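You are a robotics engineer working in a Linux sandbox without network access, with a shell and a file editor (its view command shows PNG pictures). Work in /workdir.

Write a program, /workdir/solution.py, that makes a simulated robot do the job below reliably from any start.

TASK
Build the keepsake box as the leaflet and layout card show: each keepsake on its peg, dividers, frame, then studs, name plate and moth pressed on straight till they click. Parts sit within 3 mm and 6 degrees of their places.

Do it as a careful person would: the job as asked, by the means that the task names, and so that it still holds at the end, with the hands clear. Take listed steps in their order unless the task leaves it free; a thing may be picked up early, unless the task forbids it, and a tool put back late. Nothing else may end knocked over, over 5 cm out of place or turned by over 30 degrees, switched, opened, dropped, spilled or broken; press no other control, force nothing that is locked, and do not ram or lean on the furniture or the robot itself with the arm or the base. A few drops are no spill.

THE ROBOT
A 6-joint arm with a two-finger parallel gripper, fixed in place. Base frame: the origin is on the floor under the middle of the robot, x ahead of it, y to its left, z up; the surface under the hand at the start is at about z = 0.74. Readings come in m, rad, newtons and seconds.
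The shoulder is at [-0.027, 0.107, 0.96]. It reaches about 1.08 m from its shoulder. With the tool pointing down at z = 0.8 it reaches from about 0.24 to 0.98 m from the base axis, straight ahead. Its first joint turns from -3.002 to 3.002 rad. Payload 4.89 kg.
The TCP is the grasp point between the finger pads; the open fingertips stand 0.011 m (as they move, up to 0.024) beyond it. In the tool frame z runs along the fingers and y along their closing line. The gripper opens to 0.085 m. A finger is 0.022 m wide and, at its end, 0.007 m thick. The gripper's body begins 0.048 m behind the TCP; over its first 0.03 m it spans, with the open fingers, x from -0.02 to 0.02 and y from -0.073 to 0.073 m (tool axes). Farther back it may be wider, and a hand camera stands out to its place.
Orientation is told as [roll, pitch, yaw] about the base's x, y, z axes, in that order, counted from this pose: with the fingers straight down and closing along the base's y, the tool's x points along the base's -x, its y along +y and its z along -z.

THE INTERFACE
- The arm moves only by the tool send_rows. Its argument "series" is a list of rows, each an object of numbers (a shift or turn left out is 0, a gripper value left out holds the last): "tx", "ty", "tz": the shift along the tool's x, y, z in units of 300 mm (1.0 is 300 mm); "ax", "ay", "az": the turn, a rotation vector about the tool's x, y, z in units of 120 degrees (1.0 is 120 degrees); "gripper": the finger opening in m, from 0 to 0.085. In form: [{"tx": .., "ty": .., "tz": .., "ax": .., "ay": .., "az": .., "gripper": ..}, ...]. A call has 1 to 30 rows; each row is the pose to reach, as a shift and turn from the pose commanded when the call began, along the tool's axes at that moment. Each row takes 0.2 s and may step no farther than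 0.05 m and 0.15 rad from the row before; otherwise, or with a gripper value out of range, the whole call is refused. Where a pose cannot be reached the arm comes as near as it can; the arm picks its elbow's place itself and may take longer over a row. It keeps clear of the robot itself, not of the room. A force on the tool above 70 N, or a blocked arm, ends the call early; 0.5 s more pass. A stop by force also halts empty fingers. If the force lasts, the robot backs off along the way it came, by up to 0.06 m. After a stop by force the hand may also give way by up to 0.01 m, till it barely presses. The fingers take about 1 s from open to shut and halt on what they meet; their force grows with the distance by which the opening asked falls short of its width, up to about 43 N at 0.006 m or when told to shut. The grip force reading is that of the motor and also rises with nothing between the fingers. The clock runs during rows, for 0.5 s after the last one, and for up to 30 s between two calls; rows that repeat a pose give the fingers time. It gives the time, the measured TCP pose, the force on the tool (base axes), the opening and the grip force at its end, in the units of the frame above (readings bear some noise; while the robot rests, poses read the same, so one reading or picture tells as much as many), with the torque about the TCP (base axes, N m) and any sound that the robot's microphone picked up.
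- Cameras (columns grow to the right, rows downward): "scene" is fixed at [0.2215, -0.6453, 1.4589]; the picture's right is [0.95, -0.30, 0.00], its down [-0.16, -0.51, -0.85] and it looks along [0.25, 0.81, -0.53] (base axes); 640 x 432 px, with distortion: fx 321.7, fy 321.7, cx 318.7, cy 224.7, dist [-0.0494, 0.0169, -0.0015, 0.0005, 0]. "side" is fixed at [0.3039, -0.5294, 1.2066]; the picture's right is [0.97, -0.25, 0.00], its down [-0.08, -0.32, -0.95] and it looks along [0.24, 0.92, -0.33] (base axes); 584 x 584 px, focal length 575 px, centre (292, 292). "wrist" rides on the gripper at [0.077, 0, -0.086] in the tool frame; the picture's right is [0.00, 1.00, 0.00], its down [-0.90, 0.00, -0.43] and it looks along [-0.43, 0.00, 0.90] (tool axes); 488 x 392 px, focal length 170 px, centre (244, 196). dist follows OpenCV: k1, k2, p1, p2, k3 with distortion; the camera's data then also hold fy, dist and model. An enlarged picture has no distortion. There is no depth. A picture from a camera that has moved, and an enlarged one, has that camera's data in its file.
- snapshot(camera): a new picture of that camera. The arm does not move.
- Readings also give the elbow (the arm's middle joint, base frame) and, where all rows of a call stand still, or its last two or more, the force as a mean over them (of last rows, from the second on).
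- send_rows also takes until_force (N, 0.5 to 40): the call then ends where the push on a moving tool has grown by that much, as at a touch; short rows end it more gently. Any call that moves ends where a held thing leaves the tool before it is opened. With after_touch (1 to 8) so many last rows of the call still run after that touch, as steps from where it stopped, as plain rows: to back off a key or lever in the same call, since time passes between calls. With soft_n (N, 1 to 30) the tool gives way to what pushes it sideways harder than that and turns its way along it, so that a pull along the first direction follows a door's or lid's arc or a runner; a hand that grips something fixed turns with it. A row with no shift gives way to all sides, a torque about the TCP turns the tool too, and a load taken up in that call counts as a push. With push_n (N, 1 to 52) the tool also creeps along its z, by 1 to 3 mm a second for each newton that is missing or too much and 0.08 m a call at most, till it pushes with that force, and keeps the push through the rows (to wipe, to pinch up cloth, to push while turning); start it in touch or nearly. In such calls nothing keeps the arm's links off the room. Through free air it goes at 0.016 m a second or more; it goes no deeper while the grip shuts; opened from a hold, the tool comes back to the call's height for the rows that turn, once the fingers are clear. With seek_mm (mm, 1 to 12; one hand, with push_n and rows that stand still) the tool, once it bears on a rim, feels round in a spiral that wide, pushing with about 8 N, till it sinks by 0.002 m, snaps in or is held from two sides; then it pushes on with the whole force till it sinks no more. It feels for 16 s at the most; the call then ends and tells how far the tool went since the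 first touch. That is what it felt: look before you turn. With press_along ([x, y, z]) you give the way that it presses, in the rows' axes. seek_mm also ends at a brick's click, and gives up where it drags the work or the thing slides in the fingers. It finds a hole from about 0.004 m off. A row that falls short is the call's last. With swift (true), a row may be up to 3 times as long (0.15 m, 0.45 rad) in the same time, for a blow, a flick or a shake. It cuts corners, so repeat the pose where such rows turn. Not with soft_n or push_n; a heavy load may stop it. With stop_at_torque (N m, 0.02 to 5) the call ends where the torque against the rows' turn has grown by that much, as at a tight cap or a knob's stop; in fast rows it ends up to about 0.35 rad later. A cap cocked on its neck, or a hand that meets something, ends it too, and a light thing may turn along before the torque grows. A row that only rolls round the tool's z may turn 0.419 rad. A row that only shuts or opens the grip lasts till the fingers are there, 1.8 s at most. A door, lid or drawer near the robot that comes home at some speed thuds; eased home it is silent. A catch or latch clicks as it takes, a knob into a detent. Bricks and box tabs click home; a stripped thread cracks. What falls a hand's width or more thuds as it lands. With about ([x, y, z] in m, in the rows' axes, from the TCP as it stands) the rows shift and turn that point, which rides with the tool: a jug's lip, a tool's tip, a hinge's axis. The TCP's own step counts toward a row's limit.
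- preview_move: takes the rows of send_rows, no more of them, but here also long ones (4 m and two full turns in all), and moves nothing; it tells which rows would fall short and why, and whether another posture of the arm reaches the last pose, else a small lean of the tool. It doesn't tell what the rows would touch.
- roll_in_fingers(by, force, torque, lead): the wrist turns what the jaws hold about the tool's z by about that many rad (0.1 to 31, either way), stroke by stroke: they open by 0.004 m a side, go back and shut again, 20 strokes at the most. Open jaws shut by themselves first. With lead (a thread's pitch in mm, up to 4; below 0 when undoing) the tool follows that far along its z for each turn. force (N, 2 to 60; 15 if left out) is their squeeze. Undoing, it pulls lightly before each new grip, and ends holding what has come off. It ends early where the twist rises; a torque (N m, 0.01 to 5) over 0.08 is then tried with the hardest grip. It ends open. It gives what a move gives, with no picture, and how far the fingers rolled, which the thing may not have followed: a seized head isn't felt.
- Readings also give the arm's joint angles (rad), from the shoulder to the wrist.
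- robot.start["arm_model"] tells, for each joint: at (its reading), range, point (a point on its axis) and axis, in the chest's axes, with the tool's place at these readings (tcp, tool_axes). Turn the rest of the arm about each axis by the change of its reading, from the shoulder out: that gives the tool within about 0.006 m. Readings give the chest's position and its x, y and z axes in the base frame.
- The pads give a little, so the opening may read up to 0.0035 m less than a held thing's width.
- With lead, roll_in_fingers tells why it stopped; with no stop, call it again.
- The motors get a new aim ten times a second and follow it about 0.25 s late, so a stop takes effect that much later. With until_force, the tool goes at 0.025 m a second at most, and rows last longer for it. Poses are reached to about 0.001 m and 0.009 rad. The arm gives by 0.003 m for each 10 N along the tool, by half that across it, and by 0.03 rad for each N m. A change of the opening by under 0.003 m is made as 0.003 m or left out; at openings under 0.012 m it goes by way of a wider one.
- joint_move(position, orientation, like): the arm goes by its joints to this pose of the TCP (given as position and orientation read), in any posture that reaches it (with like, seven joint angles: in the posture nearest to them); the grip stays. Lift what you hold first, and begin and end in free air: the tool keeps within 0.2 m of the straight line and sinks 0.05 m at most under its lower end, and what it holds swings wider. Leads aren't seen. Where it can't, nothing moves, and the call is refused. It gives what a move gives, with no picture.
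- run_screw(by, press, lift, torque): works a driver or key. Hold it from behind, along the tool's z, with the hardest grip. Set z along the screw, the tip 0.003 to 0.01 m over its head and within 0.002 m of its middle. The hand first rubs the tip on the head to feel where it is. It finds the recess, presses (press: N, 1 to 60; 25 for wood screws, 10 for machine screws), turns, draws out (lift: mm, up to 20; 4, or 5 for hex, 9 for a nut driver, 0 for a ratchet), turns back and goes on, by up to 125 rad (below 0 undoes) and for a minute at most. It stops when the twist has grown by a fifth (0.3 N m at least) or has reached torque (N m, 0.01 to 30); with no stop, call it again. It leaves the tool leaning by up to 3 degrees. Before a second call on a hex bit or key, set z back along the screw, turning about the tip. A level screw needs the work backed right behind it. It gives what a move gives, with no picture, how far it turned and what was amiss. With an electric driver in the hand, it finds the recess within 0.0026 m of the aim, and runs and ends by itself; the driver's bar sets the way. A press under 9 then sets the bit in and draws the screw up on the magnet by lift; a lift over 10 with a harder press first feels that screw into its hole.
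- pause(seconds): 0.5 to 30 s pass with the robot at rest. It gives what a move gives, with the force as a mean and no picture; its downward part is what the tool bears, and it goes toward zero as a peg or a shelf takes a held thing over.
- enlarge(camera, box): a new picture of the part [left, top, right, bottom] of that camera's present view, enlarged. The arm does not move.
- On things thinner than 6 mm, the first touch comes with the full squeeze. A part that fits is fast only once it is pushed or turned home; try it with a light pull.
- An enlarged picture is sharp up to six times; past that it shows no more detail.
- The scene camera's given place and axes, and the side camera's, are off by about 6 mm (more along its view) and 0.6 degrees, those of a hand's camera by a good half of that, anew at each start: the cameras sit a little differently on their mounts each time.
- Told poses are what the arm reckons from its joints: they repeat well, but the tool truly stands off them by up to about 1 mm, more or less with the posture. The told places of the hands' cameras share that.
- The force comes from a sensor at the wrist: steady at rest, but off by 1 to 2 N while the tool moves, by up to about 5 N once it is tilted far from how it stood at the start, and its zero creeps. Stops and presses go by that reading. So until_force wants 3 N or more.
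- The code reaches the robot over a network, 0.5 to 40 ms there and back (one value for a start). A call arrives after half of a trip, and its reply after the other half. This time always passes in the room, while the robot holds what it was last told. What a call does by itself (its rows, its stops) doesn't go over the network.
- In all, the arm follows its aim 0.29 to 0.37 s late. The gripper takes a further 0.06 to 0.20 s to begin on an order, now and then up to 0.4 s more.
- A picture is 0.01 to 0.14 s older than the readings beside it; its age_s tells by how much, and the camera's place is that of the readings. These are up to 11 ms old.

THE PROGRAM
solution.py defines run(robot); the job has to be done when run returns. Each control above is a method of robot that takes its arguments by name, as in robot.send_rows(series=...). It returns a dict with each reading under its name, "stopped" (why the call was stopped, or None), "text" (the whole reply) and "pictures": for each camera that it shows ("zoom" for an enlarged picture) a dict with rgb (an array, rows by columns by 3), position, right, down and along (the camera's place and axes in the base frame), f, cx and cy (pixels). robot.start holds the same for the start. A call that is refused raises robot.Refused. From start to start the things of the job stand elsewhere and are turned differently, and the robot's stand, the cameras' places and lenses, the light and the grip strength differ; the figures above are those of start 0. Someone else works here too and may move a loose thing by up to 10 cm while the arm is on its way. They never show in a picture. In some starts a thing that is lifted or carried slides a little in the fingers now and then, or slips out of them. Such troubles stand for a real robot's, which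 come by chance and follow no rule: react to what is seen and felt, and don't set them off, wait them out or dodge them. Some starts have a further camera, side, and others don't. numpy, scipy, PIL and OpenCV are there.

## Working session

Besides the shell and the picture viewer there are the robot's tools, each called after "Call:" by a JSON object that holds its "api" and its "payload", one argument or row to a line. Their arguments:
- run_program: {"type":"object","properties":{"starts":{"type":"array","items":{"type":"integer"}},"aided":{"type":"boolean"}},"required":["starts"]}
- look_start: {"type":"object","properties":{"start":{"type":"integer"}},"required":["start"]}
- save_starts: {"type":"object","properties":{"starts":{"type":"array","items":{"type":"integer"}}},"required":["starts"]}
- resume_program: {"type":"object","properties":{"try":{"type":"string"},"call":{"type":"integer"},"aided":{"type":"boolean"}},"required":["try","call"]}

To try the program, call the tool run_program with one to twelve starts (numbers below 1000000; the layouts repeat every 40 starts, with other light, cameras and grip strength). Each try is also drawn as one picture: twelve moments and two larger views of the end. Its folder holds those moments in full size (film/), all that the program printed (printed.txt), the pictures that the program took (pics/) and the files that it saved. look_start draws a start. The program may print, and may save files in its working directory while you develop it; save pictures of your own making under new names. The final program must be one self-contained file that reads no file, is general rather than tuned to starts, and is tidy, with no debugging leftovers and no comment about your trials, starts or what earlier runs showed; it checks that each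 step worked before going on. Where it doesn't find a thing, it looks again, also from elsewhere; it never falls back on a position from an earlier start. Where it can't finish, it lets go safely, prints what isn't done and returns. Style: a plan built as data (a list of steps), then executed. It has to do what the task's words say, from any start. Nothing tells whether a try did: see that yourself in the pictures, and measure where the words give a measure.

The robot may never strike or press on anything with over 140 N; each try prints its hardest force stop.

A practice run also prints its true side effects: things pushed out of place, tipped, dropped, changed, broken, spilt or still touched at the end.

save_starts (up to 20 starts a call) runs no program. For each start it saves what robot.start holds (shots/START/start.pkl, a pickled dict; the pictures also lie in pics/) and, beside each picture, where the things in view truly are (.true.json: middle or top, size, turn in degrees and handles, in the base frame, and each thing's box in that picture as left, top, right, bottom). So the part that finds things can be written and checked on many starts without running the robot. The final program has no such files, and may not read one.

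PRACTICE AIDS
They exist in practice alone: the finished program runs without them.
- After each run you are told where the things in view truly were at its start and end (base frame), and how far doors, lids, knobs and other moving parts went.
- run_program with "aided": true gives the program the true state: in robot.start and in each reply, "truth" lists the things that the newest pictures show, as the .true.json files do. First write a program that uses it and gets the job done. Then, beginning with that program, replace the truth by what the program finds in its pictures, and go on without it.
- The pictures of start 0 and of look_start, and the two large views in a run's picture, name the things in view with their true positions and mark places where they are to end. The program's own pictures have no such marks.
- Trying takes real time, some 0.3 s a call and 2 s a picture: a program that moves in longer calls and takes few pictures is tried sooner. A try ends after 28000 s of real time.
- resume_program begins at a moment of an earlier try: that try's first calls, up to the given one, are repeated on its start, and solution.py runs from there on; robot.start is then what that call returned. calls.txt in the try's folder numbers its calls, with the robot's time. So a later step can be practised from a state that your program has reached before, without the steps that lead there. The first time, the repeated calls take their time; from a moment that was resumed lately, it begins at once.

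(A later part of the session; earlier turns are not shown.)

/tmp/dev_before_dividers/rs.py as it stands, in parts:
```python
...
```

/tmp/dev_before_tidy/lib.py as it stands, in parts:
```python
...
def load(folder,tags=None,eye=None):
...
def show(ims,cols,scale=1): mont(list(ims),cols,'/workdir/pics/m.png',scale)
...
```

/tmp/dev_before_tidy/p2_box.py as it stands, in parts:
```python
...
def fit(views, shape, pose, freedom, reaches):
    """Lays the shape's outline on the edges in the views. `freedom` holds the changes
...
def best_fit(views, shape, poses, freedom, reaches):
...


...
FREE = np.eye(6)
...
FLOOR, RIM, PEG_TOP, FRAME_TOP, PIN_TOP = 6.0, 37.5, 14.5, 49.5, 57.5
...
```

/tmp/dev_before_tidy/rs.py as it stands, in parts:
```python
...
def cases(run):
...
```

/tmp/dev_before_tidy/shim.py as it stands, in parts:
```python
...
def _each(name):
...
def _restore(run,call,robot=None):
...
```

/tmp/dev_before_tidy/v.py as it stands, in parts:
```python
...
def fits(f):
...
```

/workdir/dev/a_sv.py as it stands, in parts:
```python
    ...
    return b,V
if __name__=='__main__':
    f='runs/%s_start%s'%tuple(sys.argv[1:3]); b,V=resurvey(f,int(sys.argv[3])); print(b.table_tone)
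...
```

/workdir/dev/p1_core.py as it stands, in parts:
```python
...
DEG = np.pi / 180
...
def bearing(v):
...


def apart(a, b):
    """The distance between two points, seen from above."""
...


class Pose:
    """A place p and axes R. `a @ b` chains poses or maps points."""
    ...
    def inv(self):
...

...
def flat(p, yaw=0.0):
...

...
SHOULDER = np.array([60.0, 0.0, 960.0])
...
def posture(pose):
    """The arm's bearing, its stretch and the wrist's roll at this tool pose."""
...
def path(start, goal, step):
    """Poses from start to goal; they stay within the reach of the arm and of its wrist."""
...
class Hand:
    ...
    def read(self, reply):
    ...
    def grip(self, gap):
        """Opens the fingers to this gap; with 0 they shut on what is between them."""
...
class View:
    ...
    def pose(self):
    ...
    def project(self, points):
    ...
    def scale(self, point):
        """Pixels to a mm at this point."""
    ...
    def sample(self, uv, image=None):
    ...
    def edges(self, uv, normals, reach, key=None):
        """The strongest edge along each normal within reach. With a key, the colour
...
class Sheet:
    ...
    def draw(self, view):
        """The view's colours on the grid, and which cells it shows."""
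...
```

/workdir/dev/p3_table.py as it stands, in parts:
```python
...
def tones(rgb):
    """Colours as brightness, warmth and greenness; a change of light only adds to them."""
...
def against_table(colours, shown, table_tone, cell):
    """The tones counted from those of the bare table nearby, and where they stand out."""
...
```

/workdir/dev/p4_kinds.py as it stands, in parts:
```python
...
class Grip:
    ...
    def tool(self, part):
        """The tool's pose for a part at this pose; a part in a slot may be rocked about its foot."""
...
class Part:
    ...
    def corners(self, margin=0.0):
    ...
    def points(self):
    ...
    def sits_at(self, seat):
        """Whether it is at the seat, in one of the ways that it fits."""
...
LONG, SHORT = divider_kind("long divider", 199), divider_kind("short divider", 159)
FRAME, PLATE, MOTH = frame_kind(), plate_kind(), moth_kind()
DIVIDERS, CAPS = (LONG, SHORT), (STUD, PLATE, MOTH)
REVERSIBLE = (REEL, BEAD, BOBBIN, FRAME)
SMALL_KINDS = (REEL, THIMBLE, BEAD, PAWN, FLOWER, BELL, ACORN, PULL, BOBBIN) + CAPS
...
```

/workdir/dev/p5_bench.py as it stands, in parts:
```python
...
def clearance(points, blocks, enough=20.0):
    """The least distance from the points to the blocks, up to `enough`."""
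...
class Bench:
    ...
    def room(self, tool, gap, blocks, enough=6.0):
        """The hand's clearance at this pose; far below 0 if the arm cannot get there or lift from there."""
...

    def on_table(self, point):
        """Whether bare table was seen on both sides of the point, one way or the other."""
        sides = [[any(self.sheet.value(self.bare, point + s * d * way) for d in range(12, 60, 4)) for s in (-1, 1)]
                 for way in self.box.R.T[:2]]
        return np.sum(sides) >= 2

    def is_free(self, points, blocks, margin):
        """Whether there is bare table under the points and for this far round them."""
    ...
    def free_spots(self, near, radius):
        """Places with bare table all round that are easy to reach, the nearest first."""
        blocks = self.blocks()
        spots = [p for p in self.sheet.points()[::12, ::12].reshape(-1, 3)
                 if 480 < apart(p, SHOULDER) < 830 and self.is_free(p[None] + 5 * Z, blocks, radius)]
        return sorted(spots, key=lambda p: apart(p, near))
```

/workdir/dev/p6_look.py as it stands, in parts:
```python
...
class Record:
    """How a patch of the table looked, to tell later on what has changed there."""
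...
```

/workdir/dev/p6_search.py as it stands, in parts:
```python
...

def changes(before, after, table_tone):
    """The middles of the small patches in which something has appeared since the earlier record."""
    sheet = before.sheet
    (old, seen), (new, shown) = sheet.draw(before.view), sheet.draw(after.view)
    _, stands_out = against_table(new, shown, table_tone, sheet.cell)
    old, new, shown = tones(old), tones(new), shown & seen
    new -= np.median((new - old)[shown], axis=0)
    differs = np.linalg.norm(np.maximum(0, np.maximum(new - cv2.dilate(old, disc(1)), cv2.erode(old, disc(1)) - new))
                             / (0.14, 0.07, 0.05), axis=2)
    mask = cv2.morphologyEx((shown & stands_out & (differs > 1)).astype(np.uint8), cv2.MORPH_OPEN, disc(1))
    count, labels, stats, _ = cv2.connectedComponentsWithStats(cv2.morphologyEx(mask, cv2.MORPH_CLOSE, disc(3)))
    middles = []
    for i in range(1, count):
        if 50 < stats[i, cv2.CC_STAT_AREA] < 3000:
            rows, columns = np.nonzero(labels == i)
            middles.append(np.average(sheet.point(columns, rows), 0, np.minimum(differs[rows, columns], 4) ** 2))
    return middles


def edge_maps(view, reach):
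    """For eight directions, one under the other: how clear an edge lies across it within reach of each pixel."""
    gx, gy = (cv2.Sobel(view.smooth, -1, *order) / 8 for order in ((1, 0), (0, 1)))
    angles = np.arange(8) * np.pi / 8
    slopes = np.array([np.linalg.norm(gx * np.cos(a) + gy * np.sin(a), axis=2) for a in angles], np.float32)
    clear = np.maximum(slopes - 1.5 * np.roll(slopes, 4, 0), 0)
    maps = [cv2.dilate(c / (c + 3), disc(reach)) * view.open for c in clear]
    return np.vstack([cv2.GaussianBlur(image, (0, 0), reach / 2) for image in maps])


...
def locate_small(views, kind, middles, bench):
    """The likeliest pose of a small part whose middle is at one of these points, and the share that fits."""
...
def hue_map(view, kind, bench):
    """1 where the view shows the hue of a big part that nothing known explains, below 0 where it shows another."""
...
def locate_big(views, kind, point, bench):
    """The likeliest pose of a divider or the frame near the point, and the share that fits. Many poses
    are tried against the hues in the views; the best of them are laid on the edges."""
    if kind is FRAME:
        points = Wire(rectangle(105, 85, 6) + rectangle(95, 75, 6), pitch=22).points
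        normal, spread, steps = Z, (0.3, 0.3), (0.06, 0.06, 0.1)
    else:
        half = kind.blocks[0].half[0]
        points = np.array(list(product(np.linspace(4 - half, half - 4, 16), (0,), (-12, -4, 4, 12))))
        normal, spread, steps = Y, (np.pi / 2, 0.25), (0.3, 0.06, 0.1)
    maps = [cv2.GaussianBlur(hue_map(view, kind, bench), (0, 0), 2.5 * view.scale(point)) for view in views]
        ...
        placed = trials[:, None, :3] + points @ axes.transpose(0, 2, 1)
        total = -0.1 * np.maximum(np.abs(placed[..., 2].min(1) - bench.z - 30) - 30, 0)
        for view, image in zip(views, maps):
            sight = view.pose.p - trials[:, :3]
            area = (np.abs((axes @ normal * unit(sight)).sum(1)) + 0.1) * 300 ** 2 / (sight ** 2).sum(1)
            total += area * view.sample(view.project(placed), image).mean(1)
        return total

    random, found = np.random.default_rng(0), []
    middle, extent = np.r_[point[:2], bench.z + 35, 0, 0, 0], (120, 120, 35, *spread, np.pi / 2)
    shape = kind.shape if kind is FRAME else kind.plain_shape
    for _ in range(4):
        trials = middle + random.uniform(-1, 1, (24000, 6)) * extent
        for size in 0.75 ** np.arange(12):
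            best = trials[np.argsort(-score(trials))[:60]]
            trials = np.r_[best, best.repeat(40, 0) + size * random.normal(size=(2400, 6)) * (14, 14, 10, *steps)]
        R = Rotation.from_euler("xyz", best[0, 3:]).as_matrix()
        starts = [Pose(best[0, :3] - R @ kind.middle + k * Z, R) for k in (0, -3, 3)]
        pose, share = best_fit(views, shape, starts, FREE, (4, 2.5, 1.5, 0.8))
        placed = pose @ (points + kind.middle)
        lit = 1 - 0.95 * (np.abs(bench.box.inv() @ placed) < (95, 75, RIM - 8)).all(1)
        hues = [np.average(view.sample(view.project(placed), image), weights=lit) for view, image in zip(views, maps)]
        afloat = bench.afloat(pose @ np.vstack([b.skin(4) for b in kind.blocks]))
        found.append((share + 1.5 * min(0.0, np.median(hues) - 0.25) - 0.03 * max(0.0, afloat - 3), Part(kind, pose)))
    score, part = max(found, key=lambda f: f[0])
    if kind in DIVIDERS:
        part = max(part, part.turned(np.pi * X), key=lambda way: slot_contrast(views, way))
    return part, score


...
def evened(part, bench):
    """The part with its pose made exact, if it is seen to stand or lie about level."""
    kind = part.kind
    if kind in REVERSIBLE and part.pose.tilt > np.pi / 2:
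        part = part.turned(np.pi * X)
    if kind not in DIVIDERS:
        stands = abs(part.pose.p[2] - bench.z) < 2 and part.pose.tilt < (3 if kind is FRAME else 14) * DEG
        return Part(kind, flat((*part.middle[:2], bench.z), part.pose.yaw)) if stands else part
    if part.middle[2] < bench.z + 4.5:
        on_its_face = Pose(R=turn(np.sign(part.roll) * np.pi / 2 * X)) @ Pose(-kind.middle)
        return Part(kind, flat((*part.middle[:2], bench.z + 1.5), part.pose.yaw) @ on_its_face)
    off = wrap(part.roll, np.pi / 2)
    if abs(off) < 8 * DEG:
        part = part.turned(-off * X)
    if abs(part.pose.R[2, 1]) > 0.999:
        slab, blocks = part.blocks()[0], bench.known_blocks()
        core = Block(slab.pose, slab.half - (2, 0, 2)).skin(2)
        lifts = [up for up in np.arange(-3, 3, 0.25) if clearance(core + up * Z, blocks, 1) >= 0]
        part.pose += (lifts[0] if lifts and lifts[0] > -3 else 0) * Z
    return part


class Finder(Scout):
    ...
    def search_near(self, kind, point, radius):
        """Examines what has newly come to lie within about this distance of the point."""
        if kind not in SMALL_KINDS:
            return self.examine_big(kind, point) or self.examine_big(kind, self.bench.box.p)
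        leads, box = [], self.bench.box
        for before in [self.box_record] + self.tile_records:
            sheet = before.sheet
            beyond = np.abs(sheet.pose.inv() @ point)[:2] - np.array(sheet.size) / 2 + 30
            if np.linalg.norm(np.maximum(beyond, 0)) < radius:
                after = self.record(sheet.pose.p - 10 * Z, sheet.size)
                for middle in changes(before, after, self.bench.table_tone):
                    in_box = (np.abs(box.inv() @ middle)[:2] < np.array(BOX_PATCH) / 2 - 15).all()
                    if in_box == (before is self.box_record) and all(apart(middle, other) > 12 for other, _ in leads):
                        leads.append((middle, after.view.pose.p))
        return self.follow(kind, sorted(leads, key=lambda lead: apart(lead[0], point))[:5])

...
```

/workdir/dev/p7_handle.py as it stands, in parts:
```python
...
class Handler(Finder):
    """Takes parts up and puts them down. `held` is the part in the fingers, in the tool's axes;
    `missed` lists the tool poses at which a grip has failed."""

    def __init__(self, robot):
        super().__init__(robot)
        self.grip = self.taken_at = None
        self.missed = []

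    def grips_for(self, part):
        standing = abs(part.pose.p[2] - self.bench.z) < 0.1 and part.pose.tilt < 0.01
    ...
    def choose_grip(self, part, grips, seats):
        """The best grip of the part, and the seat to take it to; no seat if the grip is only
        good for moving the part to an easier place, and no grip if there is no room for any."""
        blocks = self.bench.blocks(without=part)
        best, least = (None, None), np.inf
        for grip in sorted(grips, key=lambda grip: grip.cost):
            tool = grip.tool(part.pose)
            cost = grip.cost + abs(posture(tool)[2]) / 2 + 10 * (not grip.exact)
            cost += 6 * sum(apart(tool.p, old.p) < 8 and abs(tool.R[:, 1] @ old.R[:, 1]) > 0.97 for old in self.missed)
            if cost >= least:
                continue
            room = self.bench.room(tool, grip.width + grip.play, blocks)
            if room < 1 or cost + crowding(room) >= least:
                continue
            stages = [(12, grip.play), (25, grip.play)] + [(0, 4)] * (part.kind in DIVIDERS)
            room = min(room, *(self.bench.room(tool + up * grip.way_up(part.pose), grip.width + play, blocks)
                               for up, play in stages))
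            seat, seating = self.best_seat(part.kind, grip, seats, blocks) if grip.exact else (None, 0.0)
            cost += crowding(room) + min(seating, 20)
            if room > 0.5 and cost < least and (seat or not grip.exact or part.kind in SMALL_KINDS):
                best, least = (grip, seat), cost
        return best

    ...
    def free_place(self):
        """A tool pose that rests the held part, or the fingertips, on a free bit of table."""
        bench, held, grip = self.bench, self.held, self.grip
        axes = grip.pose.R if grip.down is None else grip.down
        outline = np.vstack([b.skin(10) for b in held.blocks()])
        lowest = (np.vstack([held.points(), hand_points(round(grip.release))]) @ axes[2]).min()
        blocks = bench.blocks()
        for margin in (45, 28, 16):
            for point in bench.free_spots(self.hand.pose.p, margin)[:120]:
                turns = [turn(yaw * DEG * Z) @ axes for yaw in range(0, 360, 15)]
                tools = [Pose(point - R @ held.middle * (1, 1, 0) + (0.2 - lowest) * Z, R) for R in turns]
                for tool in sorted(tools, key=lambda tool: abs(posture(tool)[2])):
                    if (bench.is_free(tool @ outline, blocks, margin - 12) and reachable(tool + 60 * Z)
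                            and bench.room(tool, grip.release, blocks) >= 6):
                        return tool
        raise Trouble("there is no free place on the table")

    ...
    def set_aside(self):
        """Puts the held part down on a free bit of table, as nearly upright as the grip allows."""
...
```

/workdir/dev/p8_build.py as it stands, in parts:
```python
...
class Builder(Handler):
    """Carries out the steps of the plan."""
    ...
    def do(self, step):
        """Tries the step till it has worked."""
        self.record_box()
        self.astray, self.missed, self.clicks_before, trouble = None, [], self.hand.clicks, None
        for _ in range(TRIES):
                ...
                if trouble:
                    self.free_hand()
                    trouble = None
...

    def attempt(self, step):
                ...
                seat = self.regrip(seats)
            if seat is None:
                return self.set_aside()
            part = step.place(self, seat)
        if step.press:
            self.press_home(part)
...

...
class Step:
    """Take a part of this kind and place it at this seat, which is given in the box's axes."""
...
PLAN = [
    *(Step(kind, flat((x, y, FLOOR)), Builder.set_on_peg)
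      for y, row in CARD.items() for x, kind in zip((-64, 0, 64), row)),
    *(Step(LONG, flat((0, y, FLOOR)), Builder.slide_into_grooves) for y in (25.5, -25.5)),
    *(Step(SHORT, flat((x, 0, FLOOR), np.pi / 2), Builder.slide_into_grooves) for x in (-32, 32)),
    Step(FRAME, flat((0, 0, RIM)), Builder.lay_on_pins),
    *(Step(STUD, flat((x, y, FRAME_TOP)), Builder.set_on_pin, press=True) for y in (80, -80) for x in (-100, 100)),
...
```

View /workdir/pics/m.png

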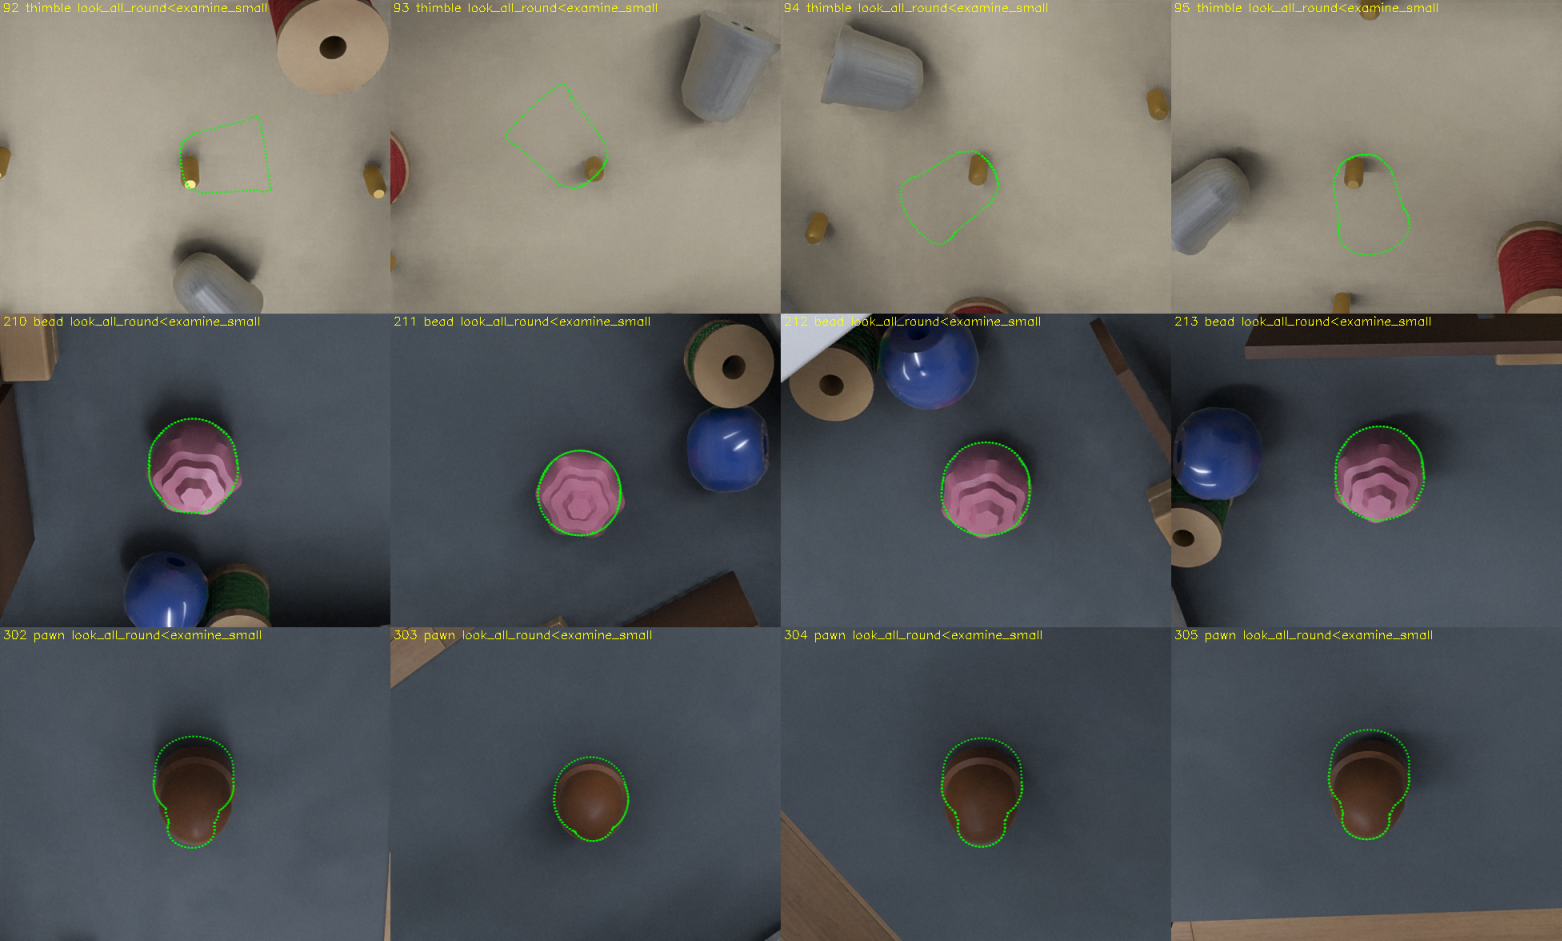

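```bash
cd /workdir && cat > /tmp/a.py <<'E'
exec(open('/workdir/dev/rs.py').read())
for call,name,ld in cases('038_start134'):
    if call>520: break
    print(call,name,end='; ')
print()
for v in load('runs/038_start134',lambda n,t: 85<=n<=92 or 203<=n<=210 or 295<=n<=302): print(v.n,v.tag,end='; ')
E
python3 /tmp/a.py; grep -n "cases\|_case" dev/shim.py | head
```

```text
94 locate_small; 131 locate_small; 206 locate_small; 239 locate_small; 248 locate_small; 257 locate_small; 266 locate_small; 354 locate_small; 363 locate_small; 372 locate_small; 381 locate_small; 390 locate_small; 405 locate_small; 415 locate_small; 424 locate_small; 433 locate_small; 442 locate_small; 451 locate_small; 491 locate_small; 500 locate_small; 511 locate_small; 
85 thimble look_round<take_note; 86 thimble measure<pick; 87 thimble record<search_near; 88 thimble record<search_near; 89 thimble record<search_near; 90 thimble record<search_near; 91 thimble record<search_near; 92 thimble look_all_round<examine_small; 203 bead measure<close_on; 204 bead measure<close_on; 205 bead record<search_near; 206 bead record<search_near; 207 bead record<search_near; 208 bead record<search_near; 209 bead record<search_near; 210 bead look_all_round<examine_small; 295 pawn measure<close_on; 296 pawn measure<close_on; 297 pawn record<search_near; 298 pawn record<search_near; 299 pawn record<search_near; 300 pawn record<search_near; 301 pawn record<search_near; 302 pawn look_all_round<examine_small; 107:            g=_io.BytesIO(); _P(g).dump((views,kind,where,bench)); _dump('cases.pkl',dict(call=_CALLS[0],name=name,data=g.getvalue()))
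```

```bash
cd /workdir && cat > /tmp/ch.py <<'E'
exec(open('/workdir/dev/rs.py').read())
def study(run,call,ids,near=None):
    b,d=_restore(run,call); out=[]
    for v in load('runs/'+run,ids):
        rec=min([b.box_record]+b.tile_records,key=lambda r:np.linalg.norm(r.view.pose.p-v.pose.p))
        if near is not None and apart(rec.sheet.pose.p,b.bench.box@(*near,0))>200: continue
        ms=changes(rec,Record(rec.sheet,v),b.bench.table_tone)
        print(v.n,rec is b.box_record,[tuple(np.round(b.bench.box.inv()@m)[:2].astype(int).tolist()) for m in ms])
        for view in (rec.view,v):
            im=np.ascontiguousarray(np.clip(rec.sheet.draw(view)[0],0,255).astype(np.uint8)[...,::-1])
            for m in ms:
                c=((rec.sheet.pose.inv()@m)[:2]+np.array(rec.sheet.size)/2); cv2.circle(im,tuple(int(x) for x in c),4,(0,255,0),1)
            out.append(cv2.resize(im[::-1],(420,380)))
    return out
if __name__=='__main__':
    ims=study('038_start134',219,[87])+study('038_start134',472,[205,206,207,208,209],(230,30))
    show(ims,4,0.95)
E
python3 /tmp/ch.py
```

```text
87 True [(42, -36), (-114, 0), (32, 16), (0, 52)]
206 False [(1, 52), (-38, 57), (250, 69)]
208 False [(288, 76)]
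209 False [(-33, -90), (39, -36), (207, 16), (30, 16), (247, 77)]
```

View /workdir/pics/m.png

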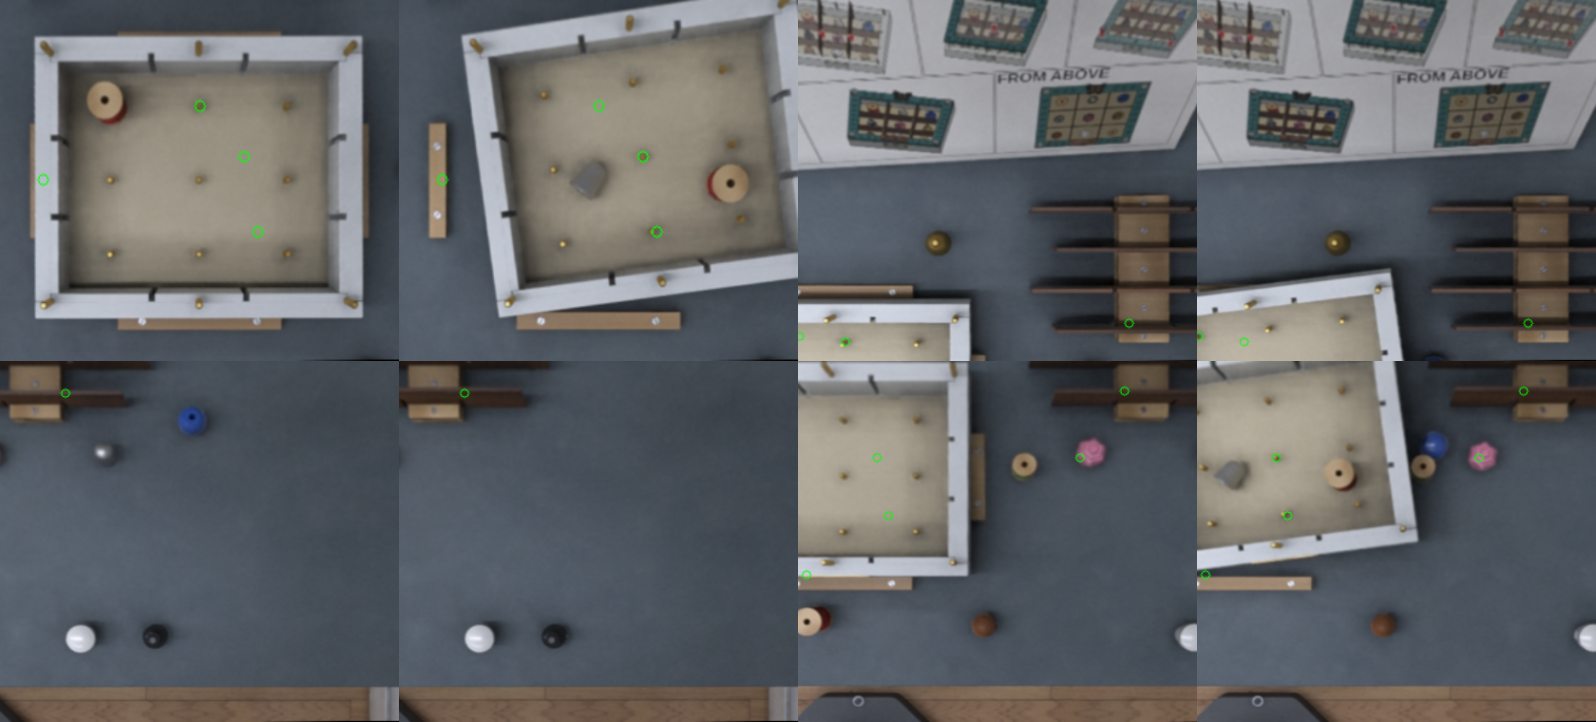

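```bash
cd /workdir && python3 dev/v.py 3 0.8 038:134:81,82,83,84,85,86; sed -n 207,222p runs/038_start134/calls.txt | cut -c1-220; grep -n "^\[20[6-9]\]\|^\[21[0-9]\]" runs/038_start134/log.txt | cut -c1-200
```

```text
207 313.2 s send_rows
208 313.2 s enlarge
209 320.0 s send_rows
210 321.6 s send_rows
211 321.6 s enlarge
212 323.1 s send_rows
213 324.5 s send_rows
214 325.9 s send_rows
215 327.9 s send_rows
216 333.5 s send_rows
217 334.7 s send_rows
218 336.2 s send_rows
219 337.2 s send_rows
220 338.4 s send_rows
221 343.0 s send_rows
222 344.6 s send_rows
```

View /workdir/pics/m.png

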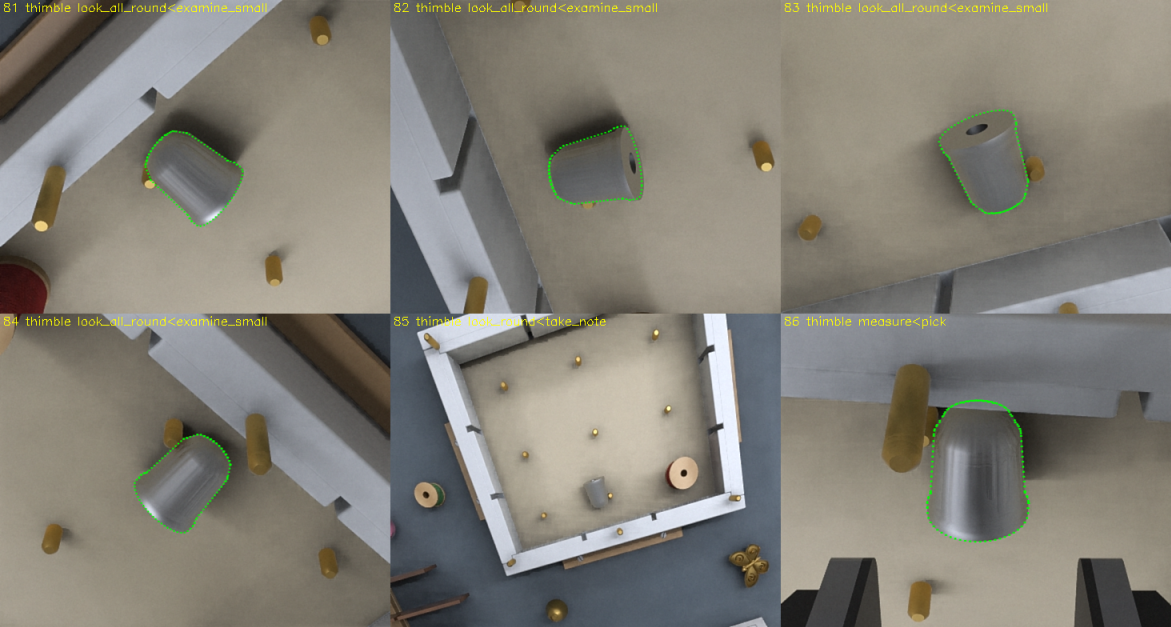

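```bash
cd /workdir && cat > /tmp/a.py <<'E'
exec(open('/workdir/dev/rs.py').read())
ims=[]
for call,name,ld in cases('038_start125'):
    if call in (1041,):
        views,kind,point,bench=ld()
        maps = [cv2.GaussianBlur(hue_map(view, kind, bench), (0, 0), 2.5 * view.scale(point)) for view in views]
        seat=bench.box@flat((32,0,FLOOR),np.pi/2)
        print(bench.table_tone, fit(views,kind.plain_shape,seat,FREE,(2.5,1.5,0.8))[1])
        for v in views:
            for z in (31,28,24,18):
                print(z,np.median(tones(v.sample(v.project(seat@np.array([(x,0,z) for x in range(-70,71,4)])))),0)-bench.table_tone,end=' ')
            print()
        ims+=[bgr(v) for v in views]+[np.clip(m*127+127,0,255).astype(np.uint8)[...,None].repeat(3,2) for m in maps]
show(ims,4,0.8)
E
python3 /tmp/a.py
```

```text
[ 4.43 -0.03  0.03] 0.6220362622036262
31 [-0.03  0.34 -0.05] 28 [-0.2   0.37 -0.05] 24 [-0.97  0.55 -0.02] 18 [-1.08  0.51  0.01] 
31 [-0.43  0.56 -0.04] 28 [-0.41  0.56 -0.04] 24 [-0.41  0.57 -0.04] 18 [-0.4   0.54 -0.03] 
31 [-0.5   0.56 -0.04] 28 [-0.89  0.68 -0.03] 24 [-1.09  0.68 -0.01] 18 [-1.14  0.69 -0.01] 
31 [-0.44  0.54 -0.04] 28 [-0.59  0.58 -0.04] 24 [-0.9   0.64 -0.02] 18 [-0.92  0.6  -0.01] 
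```

View /workdir/pics/m.png

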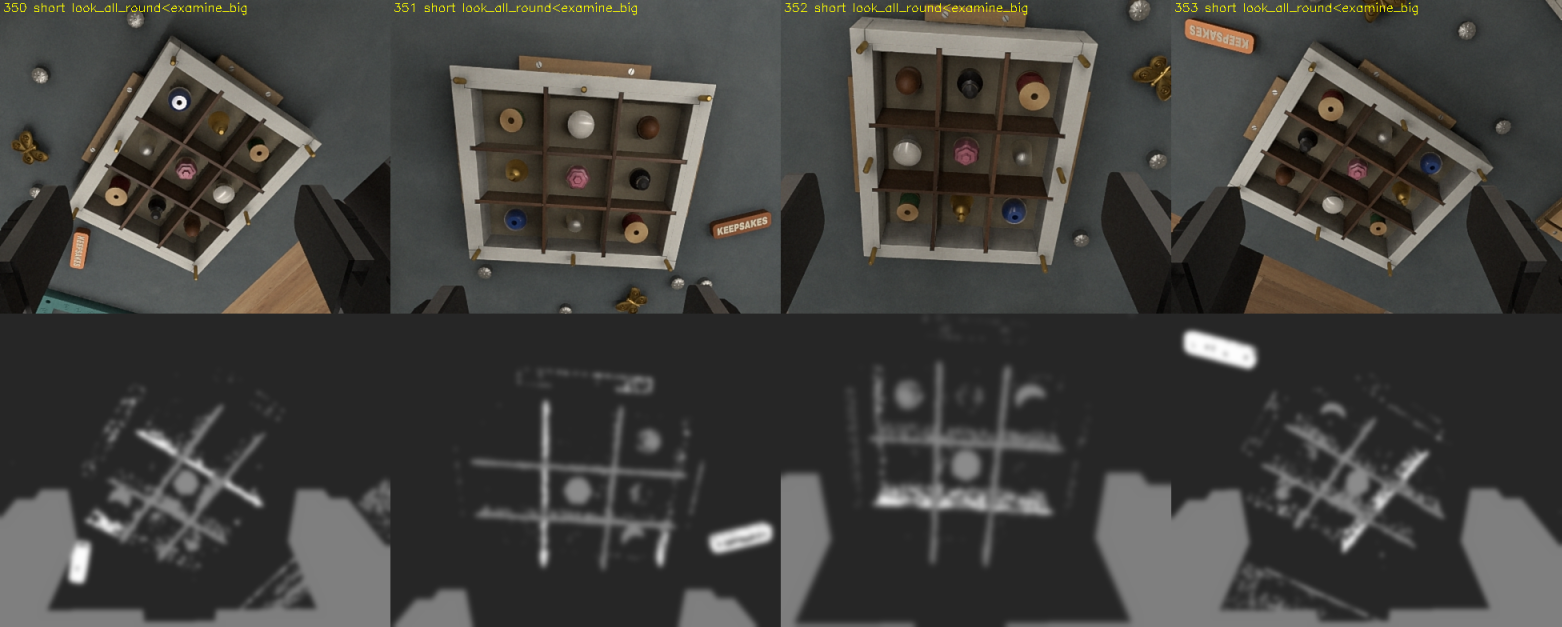

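```bash
cd /workdir && cat > /tmp/a.py <<'E'
exec(open('/workdir/dev/rs.py').read())
for call,name,ld in cases('038_start125'):
    if call==1893:
        views,kind,middles,bench=ld()
        part,score=locate_small(views,kind,middles,bench)
        raw=part; part=evened(part,bench)
        print(bench.box.inv()@raw.pose.p, raw.pose.tilt/DEG, bench.box.inv()@part.pose.p, part.pose.tilt/DEG, bench.z)
        print(bench.box.p,bench.box.yaw/DEG,part.pose.p,apart(part.pose.p,SHOULDER), bearing(part.pose.p-SHOULDER)/DEG)
        blocks=bench.blocks()
        print([(bench.box.inv()@b.pose.p) for b in bench.blobs])
        seat=bench.box@PLAN[18].seat
        for g in kind.grips:
            if not g.exact: continue
            t=g.tool(part.pose); s=seat@g.pose
            print(round(t.yaw/DEG),g.play,'room',bench.room(t,g.width+g.play,blocks),'roll',round(posture(t)[2],2),'| seat',bench.room(s,g.release,blocks),round(posture(s)[2],2))
E
python3 /tmp/a.py; grep -A14 "^\[1893\]\|^\[ *1893" runs/038_start125/log.txt | cut -c1-200 | head -30; grep -n " 189[0-9]\]\|1896\|1895" runs/038_start125/log.txt | head -5
```

```text
[-123.89 -134.57   -0.53] 0.4764697444117839 [-123.9  -134.62    0.  ] 0.0 741.2570512380021
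[477.95 477.29 741.26] -44.806307438380784 [295.18 469.09 741.26] 524.742062874217 63.37345948264476
[array([-78.38, 158.14,  10.  ])]
120 12 room -2.8119443077905686 roll 1.9 | seat 1.7694209298990007 1.4
120 6 room -1.0705519514240507 roll 1.9 | seat 1.7694209298990007 1.4
-60 12 room -2.8119443077905686 roll -1.24 | seat 1.7694209298990007 -1.74
-60 6 room -1.0705519514240507 roll -1.24 | seat 1.7694209298990007 -1.74
[1893|3321]    locate_small v662-665 [-124. -135.    5.] tilt 0 pit -0 yaw -15 score 1.06 cpu 6
[1893|3321]    look_round
[1896|3333]   found [-124. -135.    6.] tilt 0 pit 0 yaw -15
[1896|3333]   grip cost 2.0 [ 0.    0.   18.98] w 63.0 lean 0 rock 0 play 12 seat False 
[1898|3335]    fit v667 measure<pick PLATE share 0.89 d(tool) [ 0.42  0.16 -0.  ] dyaw 0.01 
[1898|3335]    fit v667 measure<pick PLATE share 0.93 d(tool) [ 0.41  0.16 -0.  ] dyaw 0.01 
[1902|3342]    rows 8 {'until_force': 5} z 760.6 gap 74.8 F [ 2.3 -0.5  0. ]  
[1903|3342]    fit v668 measure<close_on PLATE share 0.79 d(tool) [ 0.01 -0.14  0.  ] dyaw -0.10 
[1903|3342]    fit v668 measure<close_on PLATE share 0.91 d(tool) [ 0.   -0.15  0.  ] dyaw -0.09 
[1905|3344]    fit v669 measure<close_on PLATE share 0.94 d(tool) [ 0.05 -0.21  0.  ] dyaw -0.13 
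[1905|3344]    fit v669 measure<close_on PLATE share 0.96 d(tool) [ 0.04 -0.32  0.  ] dyaw -0.14 
[1906|3345]   held gap 64.0 [ 0.05 -0.32 19.54] nominal [ 0.    0.   18.98]
[1906|3345]    set_aside
[1909|3351]    rows 9 {'until_force': 4} z 760.8 gap 64.0 F [2.5 0.2 0.1] row 9: the force on the tool cha 
[1917|3361]    lead [-124.72 -132.92   10.  ]
[1926|3379]    locate_small v673-676 [-125. -134.    4.] tilt 1 pit -0 yaw -15 score 1.05 cpu 6
994:[1896|3333]   found [-124. -135.    6.] tilt 0 pit 0 yaw -15
995:[1896|3333]   grip cost 2.0 [ 0.    0.   18.98] w 63.0 lean 0 rock 0 play 12 seat False 
```

```bash
cd /workdir && cp -r dev /tmp/dev_before_039 && python3 - <<'E'
def sub(p,old,new):
    s=open(p).read(); assert s.count(old)==1,(p,old); open(p,'w').write(s.replace(old,new))
# closing sweep
sub('dev/p7_handle.py','''            stages = [(12, grip.play), (25, grip.play)] + [(0, 4)] * (part.kind in DIVIDERS)
''','''            stages = ((12, grip.play), (25, grip.play), (0, grip.play / 2), (0, 4 * (part.kind in DIVIDERS)))
''')
# put-down places
sub('dev/p7_handle.py','''            for point in bench.free_spots(self.hand.pose.p, margin)[:120]:
''','''            spots = bench.free_spots(self.hand.pose.p, margin)
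            for point in [spot for spot in spots if all(apart(spot, old.p) > 40 for old in self.missed)][:120]:
''')
sub('dev/p7_handle.py','''    `missed` lists the tool poses at which a grip has failed."""''','''    `missed` lists the tool poses at which a grip has failed, or was not fit for building."""''')
sub('dev/p8_build.py','''            if seat is None:
                return self.set_aside()
''','''            if seat is None:
                self.missed.append(self.taken_at)
                return self.set_aside()
''')
sub('dev/p5_bench.py','''        """Places with bare table all round that are easy to reach, the nearest first."""
        blocks = self.blocks()
        spots = [p for p in self.sheet.points()[::12, ::12].reshape(-1, 3)
                 if 480 < apart(p, SHOULDER) < 830 and self.is_free(p[None] + 5 * Z, blocks, radius)]
''','''        """Places with bare table all round that the hand can reach turned any way, the nearest first."""
        blocks = self.blocks()
        tall = [b for b in blocks if b.corners()[:, 2].max() > self.z + 40]
        spots = [p for p in self.sheet.points()[::12, ::12].reshape(-1, 3)
                 if 480 < apart(p, SHOULDER) < 830 and self.is_free(p[None] + 5 * Z, blocks, radius)
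                 and clearance(p[None] + 50 * Z, tall, 62) >= 62]
''')
# changes inside the box
sub('dev/p6_search.py','''def changes(before, after, table_tone):''','''def changes(before, after, bench):''')
sub('dev/p6_search.py','''    _, stands_out = against_table(new, shown, table_tone, sheet.cell)
''','''    _, stands_out = against_table(new, shown, bench.table_tone, sheet.cell)
    stands_out |= bench.in_box(sheet.points())
''')
sub('dev/p6_search.py','changes(before, after, self.bench.table_tone)','changes(before, after, self.bench)')
sub('dev/p5_bench.py','''    def on_table(self, point):''','''    def in_box(self, points):
        """Which of the points lie within the box's walls, well under its rim."""
        return (np.abs(self.box.inv() @ points) < (95, 75, RIM - 8)).all(-1)

    def on_table(self, point):''')
# grooves as seeds
sub('dev/p4_kinds.py','''REVERSIBLE = ''','''GROOVES = {LONG: [flat((0, y, FLOOR)) for y in (25.5, -25.5)], SHORT: [flat((x, 0, FLOOR), np.pi / 2) for x in (-32, 32)]}
REVERSIBLE = ''')
sub('dev/p8_build.py','''    *(Step(LONG, flat((0, y, FLOOR)), Builder.slide_into_grooves) for y in (25.5, -25.5)),
    *(Step(SHORT, flat((x, 0, FLOOR), np.pi / 2), Builder.slide_into_grooves) for x in (-32, 32)),
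''','''    *(Step(kind, seat, Builder.slide_into_grooves) for kind in (LONG, SHORT) for seat in GROOVES[kind]),
''')
sub('dev/p6_search.py','''    random, found = np.random.default_rng(0), []
    middle, extent = np.r_[point[:2], bench.z + 35, 0, 0, 0], (120, 120, 35, *spread, np.pi / 2)
    shape = kind.shape if kind is FRAME else kind.plain_shape
''','''    random, found = np.random.default_rng(0), []
    middle, extent = np.r_[point[:2], bench.z + 35, 0, 0, 0], (120, 120, 35, *spread, np.pi / 2)
    seats = [bench.box @ seat for seat in GROOVES.get(kind, ())]
    rough = [seat for seat in seats if apart(seat.p, point) < 120 and not any(p.sits_at(seat) for p in bench.built)]
''')
sub('dev/p6_search.py','''        starts = [Pose(best[0, :3] - R @ kind.middle + k * Z, R) for k in (0, -3, 3)]
        pose, share = best_fit(views, shape, starts, FREE, (4, 2.5, 1.5, 0.8))
        placed = pose @ (points + kind.middle)
        lit = 1 - 0.95 * (np.abs(bench.box.inv() @ placed) < (95, 75, RIM - 8)).all(1)
''','''        rough.append(Pose(best[0, :3] - R @ kind.middle, R))
    shape = kind.shape if kind is FRAME else kind.plain_shape
    for start in rough:
        pose, share = best_fit(views, shape, [start + k * Z for k in (0, -3, 3)], FREE, (4, 2.5, 1.5, 0.8))
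        placed = pose @ (points + kind.middle)
        lit = 1 - 0.95 * bench.in_box(placed)
''')
sub('dev/p6_search.py','''    """The likeliest pose of a divider or the frame near the point, and the share that fits. Many poses
    are tried against the hues in the views; the best of them are laid on the edges."""''','''    """The likeliest pose of a divider or the frame near the point, and the share that fits. Many poses are
    tried against the hues in the views; the best of them, and any free grooves, are laid on the edges."""''')
E
awk 'length>120{print FILENAME": "FNR}' dev/p[0-9]_*.py
cat > /tmp/a.py <<'E'
exec(open('/workdir/dev/rs.py').read())
for run in sorted(os.listdir('runs')):
    if not ('033'<=run[:3]<='038') or run=='038_start134' or not os.path.exists(f'runs/{run}/cases.pkl'): continue
    for call,name,ld in cases(run):
        if name!='locate_big': continue
        views,kind,point,bench=ld()
        q=bench.box.inv()@point
        if kind is FRAME or np.hypot(*q[:2])>130: continue
        p1,s1=locate_big(views,kind,point,bench)
        print(run,call,kind.name,np.round(bench.box.inv()@p1.middle),'%.2f'%s1,'seated' if any(evened(p1,bench).sits_at(bench.box@s) for s in GROOVES[kind]) else '',flush=True)
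E
timeout 570 python3 /tmp/a.py
```

```text
dev/p4_kinds.py: 208
033_start51 429 long divider [92. 50. 54.] 0.72 
033_start51 541 short divider [80.  4. 40.] 0.77 
033_start57 353 long divider [22. 47. 38.] 0.72 
033_start57 601 short divider [  47. -244.   69.] -0.85 
033_start58 325 long divider [55. 27. 36.] 0.73 
033_start58 404 long divider [ -1. -16.  53.] 0.79 
034_start54 393 long divider [ 27. 211.  39.] -0.38 
034_start56 474 long divider [-37. 212.  68.] -0.85 
037_start120 881 long divider [13. 19. 27.] 0.73 
037_start120 981 long divider [ -0. -26.  37.] 0.74 
037_start120 1070 short divider [43. -4. 53.] 0.69 
037_start124 879 long divider [ 0. 20. 40.] 0.65 
037_start124 1092 short divider [38.  0. 39.] 0.61 
037_start128 807 short divider [-33.  -1.  21.] 0.53 seated
037_start128 816 short divider [-33.  -1.  22.] 0.45 seated
037_start133 646 long divider [ 0. 18. 40.] 0.66 
037_start136 836 long divider [163.  52.   1.] 0.69 
037_start136 973 short divider [38. -1. 40.] 0.56 
037_start139 511 long divider [104.  56.  41.] 0.66 
037_start139 520 long divider [104.  56.  41.] 0.67 
037_start139 608 long divider [ 1. 18. 41.] 0.71 
037_start139 729 short divider [27. 14. 39.] 0.77 
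037_start139 738 short divider [27. 14. 38.] 0.75 
038_start121 529 long divider [ 4. 26. 21.] 0.58 
038_start121 604 long divider [ -2. -26.  20.] 0.49 seated
038_start125 1032 short divider [32.  0. 21.] 0.55 
038_start125 1041 short divider [32.  0. 21.] 0.45 seated
038_start125 1113 short divider [32.  0. 21.] 0.47 seated
038_start129 759 long divider [-2. 18. 40.] 0.77 
038_start129 902 short divider [-32.   1.  40.] 0.74 
038_start138 409 long divider [63. 69. 39.] 0.60 
```

```bash
cd /workdir && python3 - <<'E'
def sub(p,old,new):
    s=open(p).read(); assert s.count(old)==1,(p,old); open(p,'w').write(s.replace(old,new))
sub('dev/p4_kinds.py','''GROOVES = {LONG: [flat((0, y, FLOOR)) for y in (25.5, -25.5)], SHORT: [flat((x, 0, FLOOR), np.pi / 2) for x in (-32, 32)]}
''','''GROOVES = {LONG: [flat((0, y, FLOOR)) for y in (25.5, -25.5)],
           SHORT: [flat((x, 0, FLOOR), np.pi / 2) for x in (-32, 32)]}
''')
sub('dev/p6_search.py','''    if part.middle[2] < bench.z + 4.5:
''','''    for seat in (bench.box @ seat for seat in GROOVES[kind]):
        if (np.abs(seat.inv() @ part.points() - kind.middle) < kind.blocks[0].half + (6, 2, 2.5)).all():
            return Part(kind, seat)
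    if part.middle[2] < bench.z + 4.5:
''')
E
cat > /tmp/a.py <<'E'
exec(open('/workdir/dev/rs.py').read())
import time
def case(run,c):
    return next(ld() for call,name,ld in cases(run) if call==c)
for run,c in (('038_start121',529),('038_start121',604),('038_start125',1032),('038_start125',1041),('037_start128',807),('037_start120',981),('038_start129',902)):
    views,kind,point,bench=case(run,c); p,s=locate_big(views,kind,point,bench); e=evened(p,bench)
    print(run,c,np.round(bench.box.inv()@e.middle,1),round(s,2),any(e.sits_at(bench.box@q) for q in GROOVES[kind]))
# thimble by the peg
b,d=_restore('038_start134',186)
views,kind,middles,bench=case('038_start134',206)
part=evened(locate_small(views,kind,middles,bench)[0],bench); b.bench=bench; b.missed=[]; bench.loose.append(part)
t=time.time(); g,seat=b.choose_grip(part,b.grips_for(part),[bench.box@PLAN[1].seat]); print('cpu',time.time()-t)
if g:
    tool=bench.box.inv()@g.tool(part.pose); print('grip',g.cost,g.width,g.play,tool.p,tool.R[:,1],tool.R[:,2],[bench.room(g.tool(part.pose),w,bench.blocks(without=part)) for w in (g.width,g.width+g.play)])
else: print('no grip')
# free places in several states
for run,c in (('038_start125',1785),('038_start134',75),('038_start134',186),('037_start139',None),('038_start121',None),('038_start138',None)):
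    for d in _each(f'/workdir/runs/{run}/state.pkl'):
        if d['why']=='free_hand' and (c is None or d['call']==c):
            b,_=_restore(run,d['call']); print(run,d['call'],d['step'],[len(b.bench.free_spots(b.hand.pose.p,m)) for m in (45,28,16)],end=' | ')
    print()
exec(open('/tmp/ch.py').read().split('\n',1)[1].split("if __name__")[0].replace('b.bench.table_tone','b.bench'))
study('038_start134',219,[87])
E
python3 /tmp/a.py
```

```text
038_start121 529 [-0.  25.5 21.5] 0.58 True
038_start121 604 [  0.  -25.5  21.5] 0.49 True
038_start125 1032 [32.   0.  21.5] 0.55 True
038_start125 1041 [32.   0.  21.5] 0.45 True
037_start128 807 [-32.    0.   21.5] 0.53 True
037_start120 981 [ -0.3 -26.2  36.9] 0.74 False
038_start129 902 [-32.1   0.5  40.3] 0.74 False
cpu 3.6953768730163574
grip 15.491902014458063 19.997401596357033 12.0 [10.88 40.02 36.49] [-1.   -0.07 -0.  ] [ 0.02 -0.26 -0.97] [np.float64(3.796555243833369), np.float64(5.567209178657775)]
038_start125 1785 18 [313, 381, 400] | 
038_start134 75 0 [156, 244, 318] | 
038_start134 186 1 [159, 247, 320] | 
037_start139 85 1 [97, 188, 246] | 037_start139 177 2 [98, 188, 247] | 037_start139 290 5 [98, 191, 246] | 037_start139 500 9 [100, 193, 247] | 037_start139 564 9 [100, 193, 247] | 037_start139 598 9 [100, 193, 247] | 037_start139 627 9 [100, 193, 247] | 037_start139 720 11 [101, 194, 247] | 037_start139 754 11 [101, 194, 247] | 037_start139 784 11 [101, 194, 247] | 037_start139 845 12 [101, 194, 247] | 037_start139 923 13 [102, 194, 247] | 037_start139 1079 16 [97, 178, 223] | 
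038_start121 77 0 [86, 208, 297] | 038_start121 274 7 [93, 218, 305] | 038_start121 367 7 [93, 219, 305] | 038_start121 519 9 [95, 220, 305] | 038_start121 594 10 [93, 220, 305] | 038_start121 693 13 [93, 222, 308] | 038_start121 723 13 [93, 222, 308] | 038_start121 760 14 [90, 208, 285] | 038_start121 1003 15 [90, 211, 287] | 038_start121 1113 17 [94, 213, 289] | 038_start121 1257 19 [94, 213, 290] | 038_start121 1292 19 [94, 213, 290] | 
038_start138 57 0 [87, 172, 238] | 038_start138 248 6 [98, 185, 245] | 038_start138 400 9 [98, 186, 246] | 038_start138 466 10 [98, 186, 246] | 038_start138 549 12 [99, 187, 247] | 038_start138 601 13 [100, 188, 249] | 038_start138 719 16 [98, 181, 233] | 038_start138 823 17 [98, 181, 233] | 038_start138 888 17 [98, 181, 233] | 038_start138 970 18 [98, 182, 234] | 
87 True [(42, -36), (-114, 0), (32, 16), (0, 52)]
```

```bash
cd /workdir && cat > /tmp/a.py <<'E'
exec(open('/workdir/dev/rs.py').read())
src=open('/workdir/dev/p6_search.py').read()
exec(src[src.index('def changes'):src.index('def edge_maps')].replace('    middles = []','    global M; M=(mask,differs,stands_out)\n    middles = []'))
ims=[]
for call,ids in ((186,[76]),(219,[87])):
    b,d=_restore('038_start134',call)
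    for v in load('runs/038_start134',ids):
        rec=b.box_record; ms=changes(rec,Record(rec.sheet,v),b.bench); print(v.tag,[np.round(b.bench.box.inv()@m) for m in ms])
        ims+=[np.clip(rec.sheet.draw(v)[0],0,255).astype(np.uint8)[::-1,:,::-1].copy()]+[np.clip(m[::-1]*k,0,255).astype(np.uint8)[...,None].repeat(3,2) for m,k in zip(M,(255,100,255.0))]
show(ims,4,1.3)
E
python3 /tmp/a.py
```

```text
thimble record<search_near [array([14., 46., 10.])]
thimble record<search_near [array([ 42., -36.,  10.]), array([-114.,    0.,   10.]), array([32., 16., 10.]), array([ 0., 52., 10.])]
```

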